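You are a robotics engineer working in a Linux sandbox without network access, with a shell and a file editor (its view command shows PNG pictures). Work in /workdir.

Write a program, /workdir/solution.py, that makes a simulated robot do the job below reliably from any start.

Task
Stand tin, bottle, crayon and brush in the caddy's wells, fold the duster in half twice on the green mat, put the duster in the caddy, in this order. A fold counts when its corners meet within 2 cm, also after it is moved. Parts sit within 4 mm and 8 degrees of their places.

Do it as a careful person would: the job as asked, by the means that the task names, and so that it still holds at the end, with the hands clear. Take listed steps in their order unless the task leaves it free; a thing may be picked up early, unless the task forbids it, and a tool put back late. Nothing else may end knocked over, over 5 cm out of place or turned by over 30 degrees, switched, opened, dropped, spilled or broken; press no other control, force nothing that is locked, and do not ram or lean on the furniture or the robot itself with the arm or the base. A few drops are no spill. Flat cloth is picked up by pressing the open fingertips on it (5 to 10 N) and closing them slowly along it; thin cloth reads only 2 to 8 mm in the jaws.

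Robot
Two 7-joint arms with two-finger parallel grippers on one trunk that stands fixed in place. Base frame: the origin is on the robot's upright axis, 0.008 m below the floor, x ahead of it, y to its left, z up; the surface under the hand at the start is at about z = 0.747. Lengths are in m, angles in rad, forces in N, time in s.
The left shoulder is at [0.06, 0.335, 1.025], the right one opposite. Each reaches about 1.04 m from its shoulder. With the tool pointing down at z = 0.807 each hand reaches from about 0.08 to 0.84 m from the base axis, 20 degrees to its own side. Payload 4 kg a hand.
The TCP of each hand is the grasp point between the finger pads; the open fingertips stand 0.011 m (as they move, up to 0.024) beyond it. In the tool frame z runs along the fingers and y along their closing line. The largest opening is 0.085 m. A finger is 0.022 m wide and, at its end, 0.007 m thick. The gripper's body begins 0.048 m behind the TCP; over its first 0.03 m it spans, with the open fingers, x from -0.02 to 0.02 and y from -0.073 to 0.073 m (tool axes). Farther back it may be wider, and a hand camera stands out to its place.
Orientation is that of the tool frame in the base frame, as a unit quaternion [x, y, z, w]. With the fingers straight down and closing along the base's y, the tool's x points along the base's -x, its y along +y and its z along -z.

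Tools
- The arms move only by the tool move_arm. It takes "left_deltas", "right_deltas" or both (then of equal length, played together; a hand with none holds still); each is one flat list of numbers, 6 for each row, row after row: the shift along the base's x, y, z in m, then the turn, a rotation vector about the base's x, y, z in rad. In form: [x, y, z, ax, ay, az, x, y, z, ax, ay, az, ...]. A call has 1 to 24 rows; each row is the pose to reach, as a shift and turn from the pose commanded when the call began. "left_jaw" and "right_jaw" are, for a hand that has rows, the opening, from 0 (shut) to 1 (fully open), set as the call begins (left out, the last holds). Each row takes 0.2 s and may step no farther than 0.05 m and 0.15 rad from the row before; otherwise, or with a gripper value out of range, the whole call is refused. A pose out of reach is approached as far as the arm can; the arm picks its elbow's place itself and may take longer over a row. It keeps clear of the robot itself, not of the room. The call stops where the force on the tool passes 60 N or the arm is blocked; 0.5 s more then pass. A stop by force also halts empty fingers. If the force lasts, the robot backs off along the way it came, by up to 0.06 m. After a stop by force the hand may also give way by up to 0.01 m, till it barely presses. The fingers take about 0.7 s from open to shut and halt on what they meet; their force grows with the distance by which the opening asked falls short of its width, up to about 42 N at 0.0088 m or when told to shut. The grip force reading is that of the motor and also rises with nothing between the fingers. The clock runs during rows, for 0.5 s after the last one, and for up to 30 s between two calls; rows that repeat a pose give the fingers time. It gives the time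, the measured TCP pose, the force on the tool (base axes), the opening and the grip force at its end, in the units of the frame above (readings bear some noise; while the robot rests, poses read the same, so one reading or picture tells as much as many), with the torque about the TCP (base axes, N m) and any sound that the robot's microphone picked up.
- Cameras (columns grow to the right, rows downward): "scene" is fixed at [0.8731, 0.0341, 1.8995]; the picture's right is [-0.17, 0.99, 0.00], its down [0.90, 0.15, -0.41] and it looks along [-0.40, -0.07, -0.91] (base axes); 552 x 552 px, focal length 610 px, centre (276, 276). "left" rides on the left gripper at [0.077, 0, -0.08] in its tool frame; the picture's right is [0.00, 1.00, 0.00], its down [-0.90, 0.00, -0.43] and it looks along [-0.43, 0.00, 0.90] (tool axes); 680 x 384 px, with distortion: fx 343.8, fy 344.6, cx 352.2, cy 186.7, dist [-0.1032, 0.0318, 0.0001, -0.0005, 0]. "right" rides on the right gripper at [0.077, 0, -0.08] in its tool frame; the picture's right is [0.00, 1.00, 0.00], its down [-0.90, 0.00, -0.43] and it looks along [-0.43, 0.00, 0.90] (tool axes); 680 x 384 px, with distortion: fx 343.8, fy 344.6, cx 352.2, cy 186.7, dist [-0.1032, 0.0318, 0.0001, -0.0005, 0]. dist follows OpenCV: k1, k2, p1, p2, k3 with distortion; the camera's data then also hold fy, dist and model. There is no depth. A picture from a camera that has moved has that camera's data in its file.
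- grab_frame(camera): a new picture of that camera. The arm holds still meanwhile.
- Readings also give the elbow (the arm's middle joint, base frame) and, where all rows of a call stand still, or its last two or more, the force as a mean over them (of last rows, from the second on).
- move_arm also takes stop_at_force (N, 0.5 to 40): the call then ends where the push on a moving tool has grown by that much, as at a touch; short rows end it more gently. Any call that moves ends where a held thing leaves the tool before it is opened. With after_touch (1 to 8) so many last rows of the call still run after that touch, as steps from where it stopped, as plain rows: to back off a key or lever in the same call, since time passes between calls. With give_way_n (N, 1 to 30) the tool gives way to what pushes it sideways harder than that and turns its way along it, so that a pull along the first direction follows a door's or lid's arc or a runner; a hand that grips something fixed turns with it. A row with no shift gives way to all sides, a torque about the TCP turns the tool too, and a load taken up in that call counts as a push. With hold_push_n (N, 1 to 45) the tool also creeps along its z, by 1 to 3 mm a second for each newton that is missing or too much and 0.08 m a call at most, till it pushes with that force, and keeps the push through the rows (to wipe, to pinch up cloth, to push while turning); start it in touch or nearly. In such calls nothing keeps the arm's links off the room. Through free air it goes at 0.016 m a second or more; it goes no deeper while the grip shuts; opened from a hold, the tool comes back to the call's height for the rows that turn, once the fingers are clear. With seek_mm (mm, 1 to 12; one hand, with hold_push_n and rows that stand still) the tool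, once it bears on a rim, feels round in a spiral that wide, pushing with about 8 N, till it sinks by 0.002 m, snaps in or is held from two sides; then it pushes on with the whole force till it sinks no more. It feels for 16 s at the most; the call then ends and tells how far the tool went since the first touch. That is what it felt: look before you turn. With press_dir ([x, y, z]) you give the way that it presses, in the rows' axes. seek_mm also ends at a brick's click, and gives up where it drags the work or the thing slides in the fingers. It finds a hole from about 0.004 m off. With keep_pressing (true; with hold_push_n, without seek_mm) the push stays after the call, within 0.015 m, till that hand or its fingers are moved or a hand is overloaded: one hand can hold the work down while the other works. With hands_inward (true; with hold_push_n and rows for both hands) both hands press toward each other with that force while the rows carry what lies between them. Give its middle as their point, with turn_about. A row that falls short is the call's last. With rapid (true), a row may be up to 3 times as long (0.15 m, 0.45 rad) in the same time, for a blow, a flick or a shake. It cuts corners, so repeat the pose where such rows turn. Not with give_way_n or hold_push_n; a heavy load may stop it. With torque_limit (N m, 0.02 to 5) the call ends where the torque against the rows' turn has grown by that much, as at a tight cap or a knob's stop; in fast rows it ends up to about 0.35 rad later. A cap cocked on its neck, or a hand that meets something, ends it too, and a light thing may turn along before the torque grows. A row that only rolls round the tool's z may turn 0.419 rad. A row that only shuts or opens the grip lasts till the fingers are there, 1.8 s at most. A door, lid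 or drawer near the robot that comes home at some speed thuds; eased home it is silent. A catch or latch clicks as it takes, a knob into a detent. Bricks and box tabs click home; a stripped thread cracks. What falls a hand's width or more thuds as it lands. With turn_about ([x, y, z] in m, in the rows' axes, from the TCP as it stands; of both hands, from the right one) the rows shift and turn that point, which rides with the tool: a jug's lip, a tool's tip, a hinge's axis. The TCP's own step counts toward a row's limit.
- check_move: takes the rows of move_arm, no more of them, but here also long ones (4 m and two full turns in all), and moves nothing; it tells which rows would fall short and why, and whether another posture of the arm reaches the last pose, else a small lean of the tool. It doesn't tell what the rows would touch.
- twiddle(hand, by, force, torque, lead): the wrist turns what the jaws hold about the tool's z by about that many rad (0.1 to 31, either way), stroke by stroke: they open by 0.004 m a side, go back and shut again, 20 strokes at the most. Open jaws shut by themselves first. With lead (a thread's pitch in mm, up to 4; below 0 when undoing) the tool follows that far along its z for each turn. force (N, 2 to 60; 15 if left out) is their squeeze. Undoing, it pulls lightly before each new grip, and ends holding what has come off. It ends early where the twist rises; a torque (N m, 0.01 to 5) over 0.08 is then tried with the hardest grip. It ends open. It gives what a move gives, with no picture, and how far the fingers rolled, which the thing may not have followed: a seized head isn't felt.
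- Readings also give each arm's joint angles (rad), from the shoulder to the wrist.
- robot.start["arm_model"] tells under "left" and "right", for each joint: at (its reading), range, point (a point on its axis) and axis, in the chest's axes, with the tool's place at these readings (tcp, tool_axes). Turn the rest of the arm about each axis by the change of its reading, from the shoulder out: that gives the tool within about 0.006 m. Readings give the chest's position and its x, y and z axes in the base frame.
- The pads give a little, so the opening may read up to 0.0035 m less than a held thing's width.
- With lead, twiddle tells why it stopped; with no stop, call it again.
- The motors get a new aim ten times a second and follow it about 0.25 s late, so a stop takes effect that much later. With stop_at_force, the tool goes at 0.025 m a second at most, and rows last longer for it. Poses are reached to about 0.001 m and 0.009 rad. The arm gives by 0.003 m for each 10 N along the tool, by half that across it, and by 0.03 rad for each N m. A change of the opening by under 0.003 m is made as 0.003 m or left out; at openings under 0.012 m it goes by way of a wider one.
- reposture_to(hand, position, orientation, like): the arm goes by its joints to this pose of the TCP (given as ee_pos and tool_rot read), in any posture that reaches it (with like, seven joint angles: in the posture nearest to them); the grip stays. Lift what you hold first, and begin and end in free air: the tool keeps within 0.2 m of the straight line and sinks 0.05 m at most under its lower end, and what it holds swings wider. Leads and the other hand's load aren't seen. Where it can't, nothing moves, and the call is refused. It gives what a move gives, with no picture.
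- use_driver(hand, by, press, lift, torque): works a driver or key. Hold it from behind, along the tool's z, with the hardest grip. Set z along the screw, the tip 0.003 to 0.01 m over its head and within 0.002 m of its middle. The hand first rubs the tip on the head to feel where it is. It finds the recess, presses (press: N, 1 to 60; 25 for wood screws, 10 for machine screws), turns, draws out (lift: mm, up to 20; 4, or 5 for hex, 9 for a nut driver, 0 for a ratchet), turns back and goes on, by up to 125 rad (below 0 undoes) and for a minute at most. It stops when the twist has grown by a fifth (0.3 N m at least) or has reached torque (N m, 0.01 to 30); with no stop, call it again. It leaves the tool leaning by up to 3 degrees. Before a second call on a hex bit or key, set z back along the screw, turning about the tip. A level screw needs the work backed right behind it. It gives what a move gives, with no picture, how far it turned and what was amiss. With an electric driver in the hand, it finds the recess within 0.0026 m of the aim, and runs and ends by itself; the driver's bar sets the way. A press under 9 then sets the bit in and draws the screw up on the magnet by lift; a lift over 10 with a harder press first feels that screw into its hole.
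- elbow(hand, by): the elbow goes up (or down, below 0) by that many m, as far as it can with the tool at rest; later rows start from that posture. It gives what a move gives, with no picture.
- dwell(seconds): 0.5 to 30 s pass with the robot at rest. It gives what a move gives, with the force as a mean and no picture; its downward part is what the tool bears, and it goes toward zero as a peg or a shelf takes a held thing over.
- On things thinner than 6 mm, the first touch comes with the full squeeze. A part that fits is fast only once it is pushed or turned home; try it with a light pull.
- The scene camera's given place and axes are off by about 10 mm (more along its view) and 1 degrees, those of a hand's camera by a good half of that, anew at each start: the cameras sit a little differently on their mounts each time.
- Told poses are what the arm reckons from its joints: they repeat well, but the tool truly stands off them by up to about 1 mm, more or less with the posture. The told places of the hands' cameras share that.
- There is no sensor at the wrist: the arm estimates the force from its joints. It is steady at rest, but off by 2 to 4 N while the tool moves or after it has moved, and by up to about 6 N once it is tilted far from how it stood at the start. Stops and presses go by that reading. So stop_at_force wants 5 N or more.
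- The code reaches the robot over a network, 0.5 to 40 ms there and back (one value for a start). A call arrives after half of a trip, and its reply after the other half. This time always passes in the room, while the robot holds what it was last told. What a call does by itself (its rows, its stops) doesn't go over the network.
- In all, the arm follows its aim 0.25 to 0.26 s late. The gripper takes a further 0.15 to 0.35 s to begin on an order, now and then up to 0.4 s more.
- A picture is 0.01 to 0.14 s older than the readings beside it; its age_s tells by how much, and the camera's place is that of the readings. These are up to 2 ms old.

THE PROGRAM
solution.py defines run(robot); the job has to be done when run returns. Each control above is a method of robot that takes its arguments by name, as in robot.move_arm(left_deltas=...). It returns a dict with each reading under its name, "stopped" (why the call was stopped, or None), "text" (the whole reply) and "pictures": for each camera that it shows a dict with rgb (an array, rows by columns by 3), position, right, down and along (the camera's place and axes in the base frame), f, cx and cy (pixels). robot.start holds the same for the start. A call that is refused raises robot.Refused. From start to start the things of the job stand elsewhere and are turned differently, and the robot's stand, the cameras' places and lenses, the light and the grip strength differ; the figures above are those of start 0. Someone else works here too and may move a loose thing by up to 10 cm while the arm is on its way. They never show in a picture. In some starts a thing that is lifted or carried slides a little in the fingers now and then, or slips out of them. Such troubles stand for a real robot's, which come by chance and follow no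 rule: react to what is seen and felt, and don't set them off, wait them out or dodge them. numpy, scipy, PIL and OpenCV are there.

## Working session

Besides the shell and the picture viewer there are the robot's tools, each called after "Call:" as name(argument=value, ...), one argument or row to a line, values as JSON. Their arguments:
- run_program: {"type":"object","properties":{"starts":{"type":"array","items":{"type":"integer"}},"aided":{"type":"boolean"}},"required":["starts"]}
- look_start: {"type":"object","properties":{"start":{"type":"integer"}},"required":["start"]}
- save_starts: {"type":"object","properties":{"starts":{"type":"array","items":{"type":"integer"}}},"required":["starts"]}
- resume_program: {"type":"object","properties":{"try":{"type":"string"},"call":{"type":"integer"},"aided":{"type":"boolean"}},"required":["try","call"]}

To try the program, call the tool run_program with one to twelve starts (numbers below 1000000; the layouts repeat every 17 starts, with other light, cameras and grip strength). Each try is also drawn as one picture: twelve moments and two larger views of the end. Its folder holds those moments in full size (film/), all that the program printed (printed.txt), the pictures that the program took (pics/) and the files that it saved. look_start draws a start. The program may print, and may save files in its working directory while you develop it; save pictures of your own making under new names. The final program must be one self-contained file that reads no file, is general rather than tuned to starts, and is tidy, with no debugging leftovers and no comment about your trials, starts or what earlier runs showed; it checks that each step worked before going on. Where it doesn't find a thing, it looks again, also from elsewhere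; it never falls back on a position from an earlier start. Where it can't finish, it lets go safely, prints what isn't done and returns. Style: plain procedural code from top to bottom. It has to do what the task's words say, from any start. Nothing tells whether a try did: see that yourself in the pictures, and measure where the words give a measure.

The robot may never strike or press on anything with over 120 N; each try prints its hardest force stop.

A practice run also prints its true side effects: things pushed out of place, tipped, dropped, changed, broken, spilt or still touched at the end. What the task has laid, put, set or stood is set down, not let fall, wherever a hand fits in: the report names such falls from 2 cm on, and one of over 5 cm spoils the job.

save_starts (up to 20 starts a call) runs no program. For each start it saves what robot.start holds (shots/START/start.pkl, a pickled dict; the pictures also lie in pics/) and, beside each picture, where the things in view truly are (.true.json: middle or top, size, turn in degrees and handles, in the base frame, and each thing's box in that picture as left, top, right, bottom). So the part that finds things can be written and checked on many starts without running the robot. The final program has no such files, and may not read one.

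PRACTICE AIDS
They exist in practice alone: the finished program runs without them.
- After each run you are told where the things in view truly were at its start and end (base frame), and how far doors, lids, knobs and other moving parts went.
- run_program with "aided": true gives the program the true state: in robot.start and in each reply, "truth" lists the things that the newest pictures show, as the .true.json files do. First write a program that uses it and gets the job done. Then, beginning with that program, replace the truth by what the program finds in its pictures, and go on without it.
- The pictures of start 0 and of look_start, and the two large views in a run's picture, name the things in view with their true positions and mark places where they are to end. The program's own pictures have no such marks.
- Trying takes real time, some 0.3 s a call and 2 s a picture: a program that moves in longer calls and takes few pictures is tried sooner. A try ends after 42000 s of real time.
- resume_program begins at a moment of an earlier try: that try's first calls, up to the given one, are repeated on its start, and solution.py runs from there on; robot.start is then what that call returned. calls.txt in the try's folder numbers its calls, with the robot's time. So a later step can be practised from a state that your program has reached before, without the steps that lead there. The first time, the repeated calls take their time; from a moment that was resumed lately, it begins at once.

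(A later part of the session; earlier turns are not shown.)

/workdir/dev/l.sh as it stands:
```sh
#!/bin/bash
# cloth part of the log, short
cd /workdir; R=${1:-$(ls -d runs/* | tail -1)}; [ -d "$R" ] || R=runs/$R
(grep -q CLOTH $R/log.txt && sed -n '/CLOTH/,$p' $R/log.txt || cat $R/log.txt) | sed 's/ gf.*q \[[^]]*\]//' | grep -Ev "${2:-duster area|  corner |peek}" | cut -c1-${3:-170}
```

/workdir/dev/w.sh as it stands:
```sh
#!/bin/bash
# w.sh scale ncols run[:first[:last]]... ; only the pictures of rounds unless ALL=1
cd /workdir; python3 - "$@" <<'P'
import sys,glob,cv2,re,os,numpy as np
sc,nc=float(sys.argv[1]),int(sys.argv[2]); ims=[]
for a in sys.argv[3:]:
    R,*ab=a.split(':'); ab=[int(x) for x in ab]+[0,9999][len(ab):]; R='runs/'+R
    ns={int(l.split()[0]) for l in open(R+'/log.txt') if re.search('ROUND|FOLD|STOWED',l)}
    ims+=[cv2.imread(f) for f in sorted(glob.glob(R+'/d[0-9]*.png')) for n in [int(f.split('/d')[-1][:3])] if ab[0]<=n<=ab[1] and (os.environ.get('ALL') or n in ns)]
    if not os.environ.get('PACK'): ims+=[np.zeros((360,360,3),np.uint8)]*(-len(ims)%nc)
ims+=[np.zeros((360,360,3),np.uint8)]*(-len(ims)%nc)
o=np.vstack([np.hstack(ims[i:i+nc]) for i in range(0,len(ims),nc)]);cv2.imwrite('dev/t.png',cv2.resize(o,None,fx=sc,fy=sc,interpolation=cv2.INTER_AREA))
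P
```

```bash
cd /workdir; for r in runs/031_*; do echo == $r; dev/l.sh $r "duster area|  corner |peek|pinched|hem " 150; done; dev/w.sh 0.45 12 031_start{2,4,12,13,14,15}
```

```text
== runs/031_start12
 36 CLOTH [0.49  0.268 0.135]
 38 ROUND 0 197.0 area 0.24 0010 h [35 14  0 38] depth [ 5 26  5 22] [ 37 263 103 250] [270 258]
 41    kite [397  37  50  38]
 43 ROUND 1 275.4 area 0.47 0000 h [0 2 2 1] depth [  5 121 118   6] [423 105 349  19] [418 358]
 45 ROUND 2 314.1 area 0.84 1101 h [0 5 7 0] depth [ 9  5 11  9] [274 299 244 303] [388 405]
 47 ROUND 3 333.1 area 0.88 1100 h [0 4 0 3] depth [ 7  5 10 14] [283 303 256 296] [420 384]
 47    untuck right [0.638 0.139 0.744] 0.015
 49 ROUND 4 355.7 area 0.92 1101 h [0 5 4 0] depth [ 7  5 12  7] [310 303 254 316] [418 417]
 49    untuck right [0.38  0.077 0.744] 0.015
 51 ROUND 5 376.9 area 0.93 1101 h [0 5 6 0] depth [ 7  5 14  7] [308 300 258 316] [419 416]
 53 ROUND 6 413.3 area 0.91 1101 h [ 0  5 11  0] depth [ 6  5 22  7] [309 296 259 303] [408 417]
 53    untuck right [0.37  0.124 0.744] 0.022
 55 ROUND 7 435.2 area 0.95 1101 h [0 4 7 0] depth [ 7  5 23  7] [308 298 261 315] [414 421]
 55    untuck right [0.365 0.117 0.744] 0.023
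 57 ROUND 8 457.5 area 0.95 1101 h [0 4 5 0] depth [ 7  5 24  5] [308 297 261 316] [414 421]
 59 ROUND 9 491.0 area 0.90 1101 h [0 4 9 0] depth [ 7  5 25  7] [304 298 259 306] [406 418]
 59    untuck right [0.373 0.124 0.744] 0.025
 61 ROUND 10 513.4 area 0.91 1101 h [0 4 5 0] depth [ 6  5 34  7] [299 298 261 315] [409 420]
 61    untuck right [0.376 0.113 0.744] 0.034
 63 ROUND 11 536.1 area 0.94 1101 h [0 5 6 0] depth [ 7  5 35  6] [301 298 262 314] [409 421]
 65 ROUND 12 576.4 area 0.88 1101 h [0 0 5 0] depth [ 7  6 28  6] [310 307 294 255] [393 429]
 65    untuck right [0.407 0.094 0.744] 0.028
 67 ROUND 13 598.6 area 0.89 1101 h [0 0 4 0] depth [ 6  6 26  6] [309 308 299 259] [397 432]
 67    untuck right [0.405 0.091 0.744] 0.026
 69 ROUND 14 620.9 area 0.91 1101 h [0 0 3 0] depth [ 7  5 26  6] [308 308 304 264] [403 433]
 71 ROUND 15 654.7 area 0.92 1101 h [0 0 9 0] depth [ 7  6 38  7] [305 301 262 306] [399 430]
 71    untuck right [0.381 0.128 0.744] 0.038
 73 ROUND 16 679.8 area 0.93 1101 h [-1  1  5  0] depth [ 6  6 38  8] [304 304 276 293] [397 433]
 73    untuck right [0.385 0.123 0.744] 0.038
 75 ROUND 17 704.0 area 0.92 1101 h [-1  2  1  0] depth [ 6  7 35  7] [304 306 308 261] [400 432]
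 77 ROUND 18 743.8 area 0.90 1011 h [ 1 10  9  0] depth [ 6 36  7  7] [310 268 280 282] [413 393]
 77    untuck left [0.346 0.4   0.744] 0.036
 79 ROUND 19 769.1 area 0.92 1011 h [ 0 14 11  0] depth [ 6 33  7  5] [309 269 292 281] [416 397]
 79    untuck left [0.346 0.407 0.744] 0.033
 81 ROUND 20 794.0 area 0.93 1011 h [ 1 11 11  0] depth [ 6 38  8  6] [311 279 285 281] [417 400]
 81   !short [0.589 0.414 0.806] 823.6 left [0.588, 0.4137, 0.802] F [-0.4, -1.0, -0.2] w 0.0441 
 81   !short [0.627 0.148 0.808] 823.6 right [0.6255, 0.1463, 0.7997] F [-0.2, 0.2, -1.7] w 0.0441 
 83 ROUND 21 827.4 area 0.91 1011 h [ 0 10  1  0] depth [ 7 40  7  7] [309 269 292 298] [430 395]
 83    untuck left [0.348 0.373 0.744] 0.04
 83 FAILED the duster would not lie flat
== runs/031_start13
 36 CLOTH [ 0.537  0.02  -0.013]
 38 ROUND 0 193.5 area 0.22 0010 h [29 11 12 38] depth [14 42 11 25] [ 45 233 101 232] [263 218]
 41    kite [370 243 116  56]
 43 ROUND 1 269.6 area 0.40 1000 h [18  2  4  5] depth [11 41 20 38] [390 110 312  35] [377 333]
 46    kite [361 410  86 140]
 48 ROUND 2 340.2 area 0.55 0110 h [18  1  9  0] depth [11  7 11 16] [325 287 310  73] [384 306]
 50 ROUND 3 376.4 area 0.57 1110 h [10  0  0 12] depth [ 10   8   9 163] [ 69 309 295 326] [391 287]
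 53    kite [349 435 110  86]
 55 ROUND 4 452.6 area 0.60 0111 h [3 0 6 2] depth [ 6  7 15 10] [318 307 310  84] [385 313]
 57 ROUND 5 490.0 area 0.86 1111 h [ 8  0  6 13] depth [ 5  6  7 12] [297 287 301 269] [412 406]
 57    uncurl left [0.686 0.164 0.732] 0.012
 59 ROUND 6 516.3 area 0.84 1111 h [11  0  7 21] depth [5 6 7 5] [289 288 315 242] [399 404]
 59    uncurl left [0.702 0.185 0.732] 0.005
 61 ROUND 7 542.2 area 0.83 1111 h [14 13  2  6] depth [5 5 6 8] [245 290 287 315] [408 397]
 63 ROUND 8 561.4 area 0.85 0111 h [5 5 0 2] depth [5 5 7 6] [287 306 298 314] [437 415]
 65 ROUND 9 580.7 area 0.92 1111 h [0 9 0 1] depth [7 5 6 7] [303 317 301 317] [443 432]
 67 ROUND 10 620.1 area 0.88 1111 h [15  1  1  0] depth [8 5 6 7] [252 314 305 312] [425 411]
 67    uncurl left [0.404 0.172 0.732] 0.008
 69 ROUND 11 648.9 area 0.85 0111 h [7 3 1 0] depth [6 5 6 8] [253 293 308 315] [428 396]
 71 ROUND 12 668.6 area 0.90 1111 h [0 0 1 0] depth [7 5 6 8] [283 318 304 310] [434 426]
 73 ROUND 13 688.3 area 0.91 1111 h [0 0 1 0] depth [8 6 6 7] [282 318 310 313] [437 427]
 75 ROUND 14 726.5 area 0.90 1111 h [0 0 0 1] depth [7 8 7 6] [316 311 313 268] [416 438]
 77 ROUND 15 746.6 area 0.90 1111 h [0 8 3 0] depth [7 7 5 7] [313 306 285 313] [433 427]
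 79 ROUND 16 766.6 area 0.91 1111 h [0 6 3 0] depth [7 6 5 8] [314 310 287 316] [438 429]
 81 ROUND 17 799.6 area 0.84 1111 h [0 1 4 5] depth [7 7 6 6] [312 247 318 291] [405 422]
 83 ROUND 18 819.2 area 0.79 1111 h [2 4 3 0] depth [7 7 7 7] [257 312 282 306] [408 412]
 85 ROUND 19 850.0 area 0.81 1011 h [ 1 10  2 15] depth [6 6 6 8] [272 301 255 310] [415 391]
 87 ROUND 20 868.6 area 0.86 1111 h [0 0 3 0] depth [ 7  6  6 12] [270 312 296 306] [411 426]
 89 ROUND 21 889.3 area 0.91 1110 h [2 0 1 2] depth [ 7  7  7 14] [280 319 296 310] [432 420]
 89    untuck left [0.685 0.163 0.732] 0.015
 89 FAILED the duster would not lie flat
== runs/031_start14
 41 CLOTH [ 0.525  0.096 -0.048]
 43 ROUND 0 202.8 area 0.16 1110 h [33 14 -1 27] depth [16 12  8 22] [ 36 269  70 234] [256 256]
 46    kite [405 574 110 140]
 48 ROUND 1 277.0 area 0.50 1101 h [ 6  0 15 -3] depth [ 5 11 11 22] [355 259 285  92] [413 291]
 50 ROUND 2 314.2 area 0.87 1111 h [11  0  3  7] depth [7 8 8 5] [272 299 307 296] [388 439]
 52 ROUND 3 333.0 area 0.89 1111 h [8 0 4 4] depth [7 7 6 5] [283 302 308 308] [425 424]
 52    uncurl left [0.398 0.232 0.736] 0.007
 54 ROUND 4 362.9 area 0.90 1111 h [0 0 3 3] depth [9 7 6 5] [282 296 312 307] [425 421]
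 56 ROUND 5 381.9 area 0.96 1111 h [0 0 4 2] depth [10  9  5  5] [309 309 313 313] [438 441]
 58 ROUND 6 412.6 area 0.96 1111 h [ 5  0 -3  3] depth [9 8 6 6] [305 310 300 312] [433 435]
 60 ROUND 7 432.2 area 0.98 1111 h [ 2 -1  0  3] depth [10  7  5  5] [313 312 312 315] [443 442]
 60 FLAT 432.2
 62 FOLD1 [0.16  0.321] area 0.503 gaps [10, 6, 315, 316, 320, 312] z [3. 7. 4. 1.]
 63    at pinch gaps [10, 5, 274, 275, 279, 271] z [2. 6. 4. 1.]
 65 FOLD2 [0.158 0.165] area 0.250 gaps [9, 11, 9, 3, 10, 12] z [1. 1. 4. 1.]
 67    at pinch gaps [9, 12, 7, 1, 11, 9] z [1. 1. 5. 2.]
 68    laid gaps [3, 13, 26, 19, 29, 17] z [6. 6. 8. 6.]
 70 STOWED [0.155 0.171] gaps [3, 14, 26, 19, 29, 17] z [6. 6. 8. 6.]
== runs/031_start15
 41 CLOTH [ 0.569  0.01  -0.144]
 43 ROUND 0 209.5 area 0.24 0100 h [25 11 21 33] depth [49 11 26  8] [272  78 274  18] [283 268]
 46    kite [349 185  38  50]
 48 ROUND 1 255.1 area 0.38 0000 h [-2 -6  0 -6] depth [ 7 22 72 39] [ 35 362  44 353] [372 347]
 51    kite [356 185  74  32]
 53 ROUND 2 306.7 area 0.39 0101 h [-2  7 14 24] depth [31 15 68  5] [ 71 332 139 276] [248 380]
 56    kite [351 151  20  80]
 58 ROUND 3 358.0 area 0.42 0010 h [  4 -12   4  -5] depth [ 9 35 13 22] [113 331  75 317] [381 287]
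 60 ROUND 4 394.6 area 0.44 0001 h [ 6 39 11 11] depth [ 7 24 30  8] [267 273  74 245] [324 262]
 62 ROUND 5 430.7 area 0.86 1111 h [-8  9 -8 19] depth [ 7 10  5 12] [310 295 270 252] [410 385]
 62    uncurl left [0.734 0.117 0.742] 0.012
 64 ROUND 6 457.5 area 0.90 1111 h [-6 10 -7 15] depth [8 9 5 7] [302 302 298 246] [421 389]
 64    uncurl left [0.754 0.134 0.742] 0.007
 66 ROUND 7 484.8 area 0.92 1110 h [-8  8 -8  6] depth [ 8  9  6 17] [303 304 294 268] [421 406]
 68 ROUND 8 524.2 area 0.88 0111 h [-5  2 -2  4] depth [14  5 16  5] [283 308 279 291] [391 429]
 68    untuck left [0.438 0.148 0.742] 0.015
 70 ROUND 9 546.4 area 0.90 0111 h [-5  2 -2  6] depth [16  7 15  5] [288 312 287 290] [398 433]
 70    untuck left [0.436 0.155 0.742] 0.016
 72 ROUND 10 568.4 area 0.93 0101 h [-6  2 -7  6] depth [15  7 14  5] [298 308 280 297] [403 432]
 74 ROUND 11 606.4 area 0.95 1110 h [-8  7 -6  5] depth [ 7 11  5 10] [287 302 301 303] [430 413]
 76 ROUND 12 625.2 area 0.97 1111 h [-7  2 -5 12] depth [5 9 6 7] [312 309 308 306] [437 436]
 76    uncurl left [0.757 0.137 0.742] 0.007
 78 ROUND 13 651.9 area 0.96 1111 h [-7  3 -6  2] depth [6 7 5 8] [300 309 312 301] [432 431]
 80 ROUND 14 670.3 area 0.98 1111 h [-7  2 -5  3] depth [7 8 6 7] [314 308 312 309] [445 434]
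 80 FLAT 670.3
 82 FOLD1 [0.16 0.32] area 0.506 gaps [7, 13, 313, 311, 316, 307] z [15. 11.  1.  9.]
 83    at pinch gaps [6, 16, 285, 276, 285, 276] z [12.  9.  1.  9.]
 85 FOLD2 [0.175 0.176] area 0.264 gaps [34, 20, 31, 40, 52, 13] z [ 1.  1. 14. 12.]
 87    at pinch gaps [35, 23, 28, 39, 50, 13] z [ 1.  1. 14. 14.]
 88    laid gaps [20, 19, 21, 38, 29, 20] z [ 6.  7. 24. 20.]
 90 STOWED [0.158 0.171] gaps [20, 18, 21, 36, 29, 19] z [ 6.  7. 24. 20.]
== runs/031_start2
 36 CLOTH [0.561 0.054 0.153]
 38 ROUND 0 191.3 area 0.22 0010 h [34 23 -1 34] depth [ 5 16  6 24] [ 38 265  87 250] [266 261]
 41    kite [351 344  80  68]
 43 ROUND 1 268.4 area 0.53 0110 h [9 0 1 0] depth [ 5  9 18 33] [294 297 294  87] [378 268]
 45 ROUND 2 306.3 area 0.69 0011 h [8 9 6 0] depth [53  5  9  6] [276 212 287 285] [331 412]
 47 ROUND 3 343.8 area 0.94 1111 h [ 1  7  4 -2] depth [5 8 5 7] [306 305 306 295] [433 423]
 49 ROUND 4 363.3 area 0.98 1111 h [2 5 4 0] depth [5 8 5 7] [312 315 314 311] [445 441]
 49 FLAT 363.3
 51 FOLD1 [0.161 0.318] area 0.502 gaps [3, 3, 315, 316, 318, 313] z [2. 1. 1. 1.]
 52    at pinch gaps [1, 13, 277, 263, 276, 265] z [2. 1. 1. 3.]
 54 FOLD2 [0.171 0.176] area 0.252 gaps [79, 23, 15, 67, 64, 28] z [3. 2. 1. 1.]
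 56    at pinch gaps [92, 23, 15, 75, 76, 28] z [3. 1. 1. 1.]
 57    laid gaps [101, 19, 81, 37, 21, 66] z [6. 8. 9. 6.]
 59 STOWED [0.164 0.169] gaps [101, 19, 81, 37, 21, 66] z [6. 7. 8. 6.]
== runs/031_start4
 36 CLOTH [0.537 0.104 0.223]
 38 ROUND 0 183.4 area 0.22 0010 h [30 38 -1 20] depth [13 33  8 11] [ 40 246 100 222] [242 242]
 41    kite [408 585 110  92]
 43 ROUND 1 258.8 area 0.59 0010 h [6 0 2 0] depth [ 5 10 11 20] [352 291 304  97] [434 287]
 45 ROUND 2 295.4 area 0.91 1111 h [0 4 0 3] depth [ 8  6 10  6] [313 272 298 312] [419 425]
 47 ROUND 3 313.8 area 0.99 1111 h [0 3 0 0] depth [7 6 8 6] [319 316 306 317] [436 454]
 49 ROUND 4 331.6 area 1.01 1111 h [0 2 0 1] depth [8 7 9 7] [316 317 314 316] [442 451]
 49 FLAT 331.6
 51 FOLD1 [0.162 0.325] area 0.519 gaps [10, 3, 308, 316, 319, 306] z [3. 1. 6. 6.]
 52    at pinch gaps [8, 12, 279, 275, 287, 267] z [2. 1. 6. 4.]
 54 FOLD2 [0.175 0.242] area 0.304 gaps [99, 147, 166, 22, 170, 94] z [1. 1. 6. 1.]
 56    at pinch gaps [95, 159, 168, 26, 181, 85] z [ 1.  1.  8. 14.]
 57    laid gaps [112, 124, 67, 29, 148, 83] z [ 6. 13. 18.  7.]
 59 STOWED [0.163 0.189] gaps [112, 124, 66, 29, 148, 83] z [ 6. 13. 18.  7.]
```

View /workdir/dev/t.png

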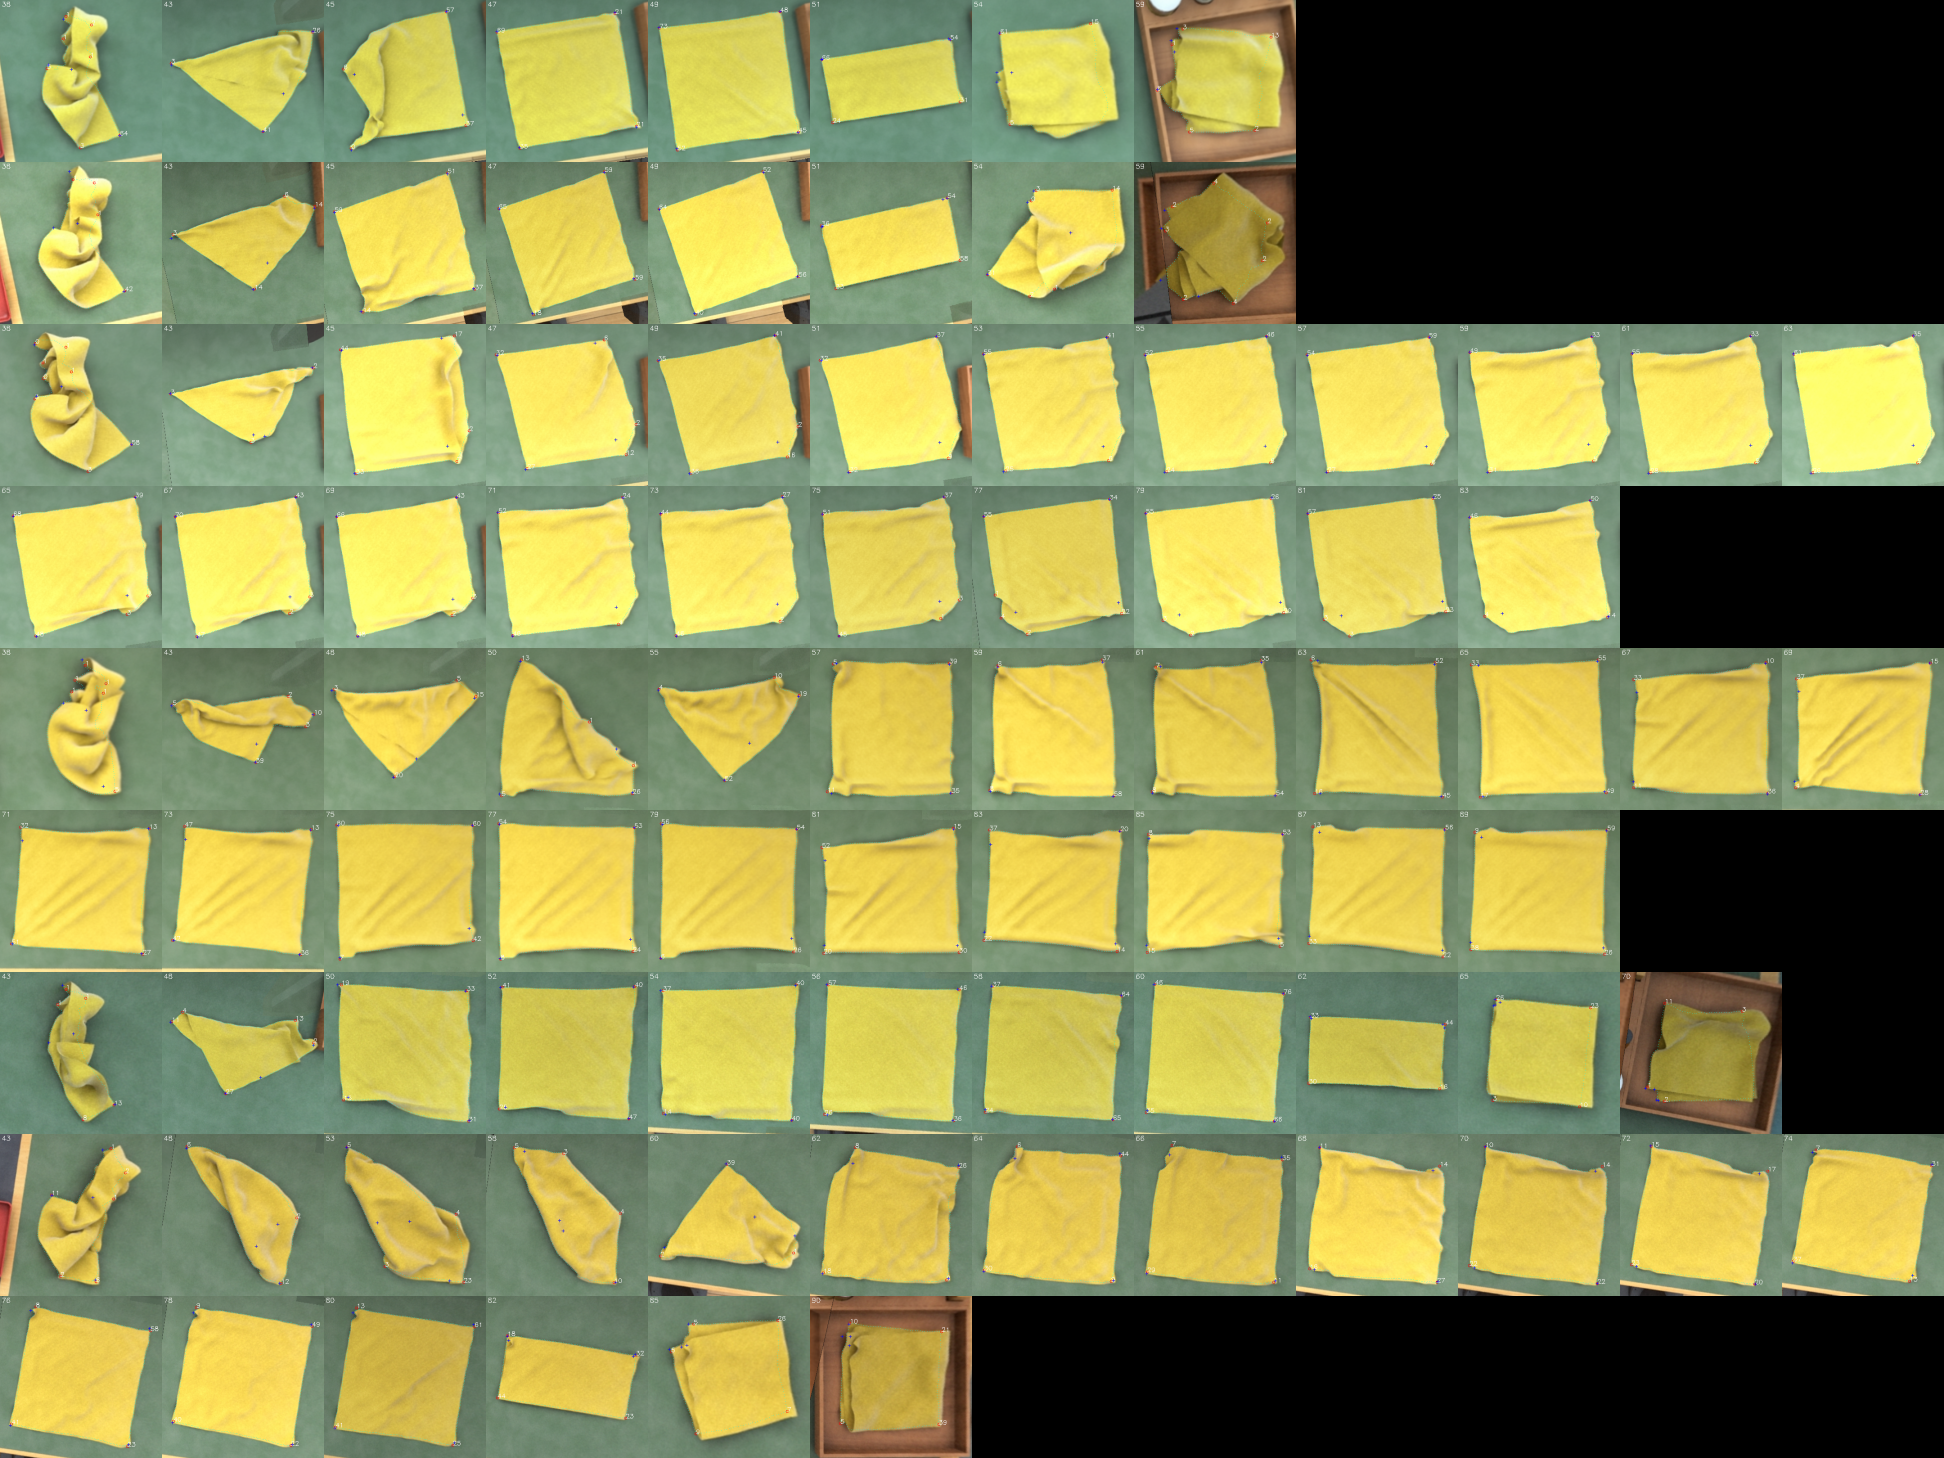

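```bash
cd /workdir && ls dev && wc -l dev/*.py && cat dev/a_motion.py
```

```text
a_motion.py
b_vision.py
c_things.py
cal.pkl
d_stand.py
e1.py
e2.py
e3.py
e_sight.py
f_cloth.py
g_spread.py
h_fold.py
held.pkl
l.sh
last.sh
m0.png
m1.png
m2.png
meas.py
mk.sh
mont.py
off.py
old_f_spread.txt
sub.py
t.png
t1.py
t2.py
t3.py
t4.py
t5.py
t6.py
t7.py
t8.py
t9.py
tile.py
v.sh
w.sh
x_dbg.py
y1.py
y2.py
z_run.py
   267 dev/a_motion.py
   279 dev/b_vision.py
   188 dev/c_things.py
   401 dev/d_stand.py
    33 dev/e1.py
    19 dev/e2.py
    26 dev/e3.py
   115 dev/e_sight.py
   142 dev/f_cloth.py
   198 dev/g_spread.py
    57 dev/h_fold.py
    16 dev/meas.py
     7 dev/mont.py
    20 dev/off.py
     7 dev/sub.py
    30 dev/t1.py
    35 dev/t2.py
    13 dev/t3.py
    20 dev/t4.py
     5 dev/t5.py
    51 dev/t6.py
    16 dev/t7.py
    18 dev/t8.py
    19 dev/t9.py
    11 dev/tile.py
    71 dev/x_dbg.py
    42 dev/y1.py
    19 dev/y2.py
    23 dev/z_run.py
  2148 total
import cv2
import numpy as np
from scipy import ndimage
from scipy.optimize import least_squares
from scipy.spatial.transform import Rotation

HANDS = ("left", "right")
SHOULDER = {"left": np.array([0.06, 0.335, 1.025]), "right": np.array([0.06, -0.335, 1.025])}
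SENSE = {"left": -1.0, "right": 1.0}
UP = np.array([0.0, 0.0, 1.0])
JAW = 0.085
UPPER_ARM, FOREARM, WRIST_BACK = 0.4208, 0.3143, 0.3095

TABLE_GUESS = 0.745
MAT_HALF = np.array([0.338, 0.42])
CADDY_HALF = np.array([0.114, 0.147])
CADDY_TOP, WELL_FLOOR, TRAY_FLOOR = 0.026, 0.012, 0.005
TRAY, TRAY_HALF = np.array([0.0, -0.033, 0.0]), 0.108
WELL_ROW = 0.114
SIDE = 0.314
PINCH = 0.044
PRESS = dict(hold_push_n=7, press_dir=[0, 0, -1])

# well: its place along the caddy's row; rim: that well's outline; core: half the rectangle that the
# profile is swept round; profile: (height, radius, colour of the band that begins there), from the foot up.
THINGS = {
    "tin": dict(well=-0.0797, rim=(0, 0, 0.025), core=(0, 0), profile=[
        (0, 0.0224, "metal"), (0.003, 0.0241, "yellow"), (0.0178, 0.0239, "metal"), (0.0285, 0.0238, "metal")]),
    "bottle": dict(well=-0.0177, rim=(0, 0, 0.018), core=(0, 0), profile=[
        (0, 0.0168, "brown"), (0.0174, 0.0173, "white"), (0.0438, 0.0172, "brown"), (0.052, 0.0166, "brown"),
        (0.062, 0.0075, "brown"), (0.066, 0.010, "black"), (0.078, 0.010, "grey")]),
    "crayon": dict(well=0.0343, rim=(0, 0, 0.010), core=(0, 0), profile=[
        (0, 0.009, "orange"), (0.0169, 0.0093, "white"), (0.0414, 0.0092, "orange"), (0.057, 0.009, "orange"), (0.066, 0.0036, "orange")]),
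    "brush": dict(well=0.0903, rim=(0.013, 0.026, 0), core=(0.022, 0.009), profile=[
        (0, 0.0006, "black"), (0.0173, 0.003, "tan"), (0.032, 0.003, "tan")]),
}

S = {}


def unit(v):
    v = np.asarray(v, float)
    return v / (np.linalg.norm(v, axis=-1, keepdims=True) + 1e-12)


def heading(angle):
    return np.array([np.cos(angle), np.sin(angle), 0.0])


def bearing(v):
    return float(np.arctan2(v[1], v[0]))


def wrap(angle, period=2 * np.pi):
    return (angle + period / 2) % period - period / 2


def turn(vector):
    return Rotation.from_rotvec(vector).as_matrix()


def at_height(point, height):
    return np.array([point[0], point[1], S["table"] + height])


def tool_axes(yaw, lean=0.0, roll=0.0):
    """Tool pointing down with its camera on the side `yaw`; `lean` swings the fingertips to that side."""
    return turn([0, 0, yaw]) @ turn([0, -lean, 0]) @ turn([roll, 0, 0]) @ np.diag([1.0, -1.0, -1.0])


def tip_reach(width):
    """How far the fingertips stand beyond the TCP at this opening."""
    return np.sqrt(0.0575 ** 2 - (width / 2 - 0.0055) ** 2) - 0.033


def tool_pose(hand):
    return np.array(S["now"][hand + "_ee_pos"]), Rotation.from_quat(S["now"][hand + "_tool_rot"]).as_matrix()


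def opening(hand):
    return S["now"][hand + "_gripper_width"]


def split_turn(axes):
    """The yaw of the tool and the swing that takes it out of the vertical."""
    swing = np.cross(-UP, axes[:, 2])
    swing = unit(swing) * np.arctan2(np.linalg.norm(swing), -axes[2, 2])
    return bearing(turn(-swing) @ axes[:, 0]), swing


def wrist_yaw(hand):
    """The tool's yaw, counted on through the turns that the last joint has made."""
    yaw = split_turn(tool_pose(hand)[1])[0]
    joints = S["now"][hand + "_joint angles"]
    rough = bearing(tool_pose(hand)[0] - SHOULDER[hand]) + SENSE[hand] * (joints[6] + 0.25)
    return rough + wrap(yaw - rough)


def is_at(hand, place, axes):
    now, held = tool_pose(hand)
    return np.linalg.norm(now - place) < 0.008 and np.abs(held - axes).max() < 0.05


def waymarks(hand, path):
    """The hand's pose and those of the path as (x, y, z, yaw, swing), the yaw taking the way round that the wrist allows."""
    place, axes = tool_pose(hand)
    marks = [np.r_[place, wrist_yaw(hand), split_turn(axes)[1]]]
    for place, axes in path:
        yaw, swing = split_turn(axes)
        middle = bearing(place - SHOULDER[hand]) + SENSE[hand] * 0.25
        change = wrap(yaw - marks[-1][3])
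        marks.append(np.r_[place, marks[-1][3] + change if abs(change) < 0.3 else middle + wrap(yaw - middle), swing])
    return marks


def pose_at(mark):
    return mark[:3], turn(mark[4:]) @ tool_axes(mark[3])


def move(speed=0.2, jaws=None, wait=0, **named):
    """Take each named hand through its list of (position, axes); other names go to move_arm as they are.

    Tells whether the hands got there."""
    paths = {hand: named.pop(hand) for hand in HANDS if hand in named}
    begin = {hand: tool_pose(hand) for hand in paths}
    keys = {hand: waymarks(hand, path) for hand, path in paths.items()}
    rows = {hand: [] for hand in paths}
    for leg in range(len(next(iter(paths.values())))):
        steps = {hand: keys[hand][leg + 1] - keys[hand][leg] for hand in paths}
        count = max(max(np.linalg.norm(d[:3]) / (0.2 * speed), (abs(d[3]) + np.linalg.norm(d[4:])) / 0.14) for d in steps.values())
        count = max(1, int(np.ceil(count)))
        for hand in paths:
            rows[hand] += [keys[hand][leg] + steps[hand] * i / count for i in range(1, count + 1)]
    for hand in paths:
        rows[hand] += [keys[hand][-1]] * wait
        rows[hand] = [pose_at(mark) for mark in rows[hand]]
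    for first in range(0, len(rows[hand]), 24):
        call = dict(named)
        for hand in paths:
            part = rows[hand][first:first + 24]
            call[hand + "_deltas"] = [float(v) for place, axes in part for v in
                                      np.r_[place - begin[hand][0], Rotation.from_matrix(axes @ begin[hand][1].T).as_rotvec()]]
            begin[hand] = part[-1]
            if jaws and hand in jaws:
                call[hand + "_jaw"] = float(np.clip(jaws[hand] / JAW, 0, 1))
        S["now"] = S["robot"].move_arm(**call)
        trace(paths)  # DBG
        pressing = "hold_push_n" in named
        if S["now"]["stopped"] or not (pressing or all(is_at(hand, *begin[hand]) for hand in paths)):
            [say('  !stop' if S["now"]["stopped"] else '  !short %s' % begin[hand][0].round(3), hand) for hand in paths if (sys._getframe(1).f_code.co_name != 'pinch' if not S["now"]["stopped"] else 'as was asked' not in S["now"]["stopped"])]  # DBG
            return False
    return True


def go(hand, place, axes, width=None, **options):
    return move(jaws=None if width is None else {hand: width}, **{hand: [(place, axes)]}, **options)


def shift(hand, by, **options):
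    place, axes = tool_pose(hand)
    return go(hand, place + by, axes, **options)


def set_jaw(hand, width, wait=4, **options):
    return shift(hand, 0.0, width=width, wait=wait, **options)


def arm_angles(hand, place, axes):
    """The elbow's bend and the wrist's roll, bend and twist at this tool pose, with the elbow up."""
    to_wrist = place - WRIST_BACK * axes[:, 2] - SHOULDER[hand]
    length, out = np.linalg.norm(to_wrist), bearing(to_wrist)
    elbow = np.arccos(np.clip((length ** 2 - UPPER_ARM ** 2 - FOREARM ** 2) / (2 * UPPER_ARM * FOREARM), -1, 1))
    slope = np.arcsin(to_wrist[2] / length) - np.arcsin(UPPER_ARM * np.sin(elbow) / length)
    forearm, side = np.cos(slope) * heading(out) + np.sin(slope) * UP, heading(out + np.pi / 2)
    hinge = unit(np.cross(forearm, axes[:, 2]))
    return (elbow, np.arctan2(np.cross(side, hinge) @ forearm, side @ hinge), np.arccos(forearm @ axes[:, 2]),
            np.arctan2(axes[:, 0] @ hinge, axes[:, 0] @ np.cross(axes[:, 2], hinge)))


def in_reach(hand, place, axes):
    """Whether the arm gets there with its elbow bent and its wrist bent down, off the stops."""
    elbow, roll, bend, _ = arm_angles(hand, place, axes)
    return 0.47 < elbow < 2.3 and abs(roll) < 1.7 and 0.25 < bend < 1.8


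def outward(hand, place, lean):
    """The swing that leans the fingertips away from this hand's shoulder."""
    return turn(lean * np.cross(heading(bearing(place - SHOULDER[hand])), UP))


def reaching(hand, place, axes):
    """These axes, leaned outward or inward as little as lets the arm reach the place."""
    leaned = [outward(hand, place, lean) @ axes for lean in sorted(np.arange(-8, 18) * 0.05, key=abs)]
    return next((each for each in leaned if in_reach(hand, place, each)), axes)


def viewpoint(hand, target, distance, yaw=None, lean=0.0):
    """A tool pose from which the hand's camera sees the target clear of the fingers."""
    yaw = bearing(target - SHOULDER[hand]) if yaw is None else yaw
    for more in sorted(np.arange(-6, 18) * 0.05, key=lambda each: abs(each - lean) + (each > 0.84)):
        axes = outward(hand, target, more) @ tool_axes(yaw)
        place = target - axes @ (np.array([0.077, 0, -0.08]) + distance * unit([-0.33, 0, 0.944]))
        place[2] = max(place[2], S["table"] + 0.135)
        if in_reach(hand, place, axes):
            break
    return place, axes


def is_cramped(hand):
    """Whether the arm has drifted into a posture with its elbow down or its wrist bent over."""
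    joints = S["now"][hand + "_joint angles"]
    return joints[5] < 0.1 or max(abs(joints[2]), abs(joints[4])) > 1.9


def reposture(hand, place, axes):
    """Go to a pose by the joints, into the posture with the elbow up and the wrist bent down."""
    out = bearing(place - SHOULDER[hand])
    like = [SENSE[hand] * out, 0.8, 0.0, 1.2, 0.0, 1.1, SENSE[hand] * wrap(split_turn(axes)[0] - out) - 0.25]
    try:
        S["now"] = S["robot"].reposture_to(hand=hand, position=place.tolist(), like=like,
                                           orientation=Rotation.from_matrix(axes).as_quat().tolist())
        say('  !reposture', hand)  # DBG
    except S["robot"].Refused:
        pass


def travel(hand, place, axes, width=None):
    """Take an empty hand to a pose by a way over all that stands on the mat."""
    now, held = tool_pose(hand)
    clear = S["table"] + 0.135
    if now[2] < clear - 0.005:
        go(hand, at_height(now, 0.135), held)
    over = np.array([place[0], place[1], max(place[2], clear)])
    if is_cramped(hand) or not go(hand, over, axes, width, speed=0.24, wait=1) and not S["now"]["stopped"]:
        reposture(hand, over + 0.04 * UP, axes)
        return go(hand, place, axes, width, wait=1)
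    return is_at(hand, place, axes) or go(hand, place, axes, wait=1)


def travel_both(poses, width):
    """Take both empty hands to their poses at once, so that neither stands in the other's way."""
    low = {hand: [(at_height(tool_pose(hand)[0], 0.135), tool_pose(hand)[1])] for hand in HANDS if tool_pose(hand)[0][2] < S["table"] + 0.13}
    if low:
        move(**low)
    if any(map(is_cramped, HANDS)) or not move(speed=0.24, jaws={hand: width for hand in HANDS}, wait=1, **{hand: [poses[hand]] for hand in HANDS}):
        park("left")
        for hand in HANDS[::-1]:
            travel(hand, *poses[hand], width)


def settle(hand, place, axes):
    """Bring the hand to a pose close by as exactly as it reads."""
    for _ in range(3):
        go(hand, place, axes, speed=0.08, wait=2)
        if np.linalg.norm((tool_pose(hand)[0] - place)[:2]) < 0.0004:
            break


def park(hand):
    """Put a hand out of the other's way."""
    place, axes = at_height([0.30, -0.56 * SENSE[hand]], 0.32), tool_axes(0.0)
    if not is_at(hand, place, axes):
        travel(hand, place, axes, JAW)


def other_hand(hand):
    return HANDS[hand == "left"]
```

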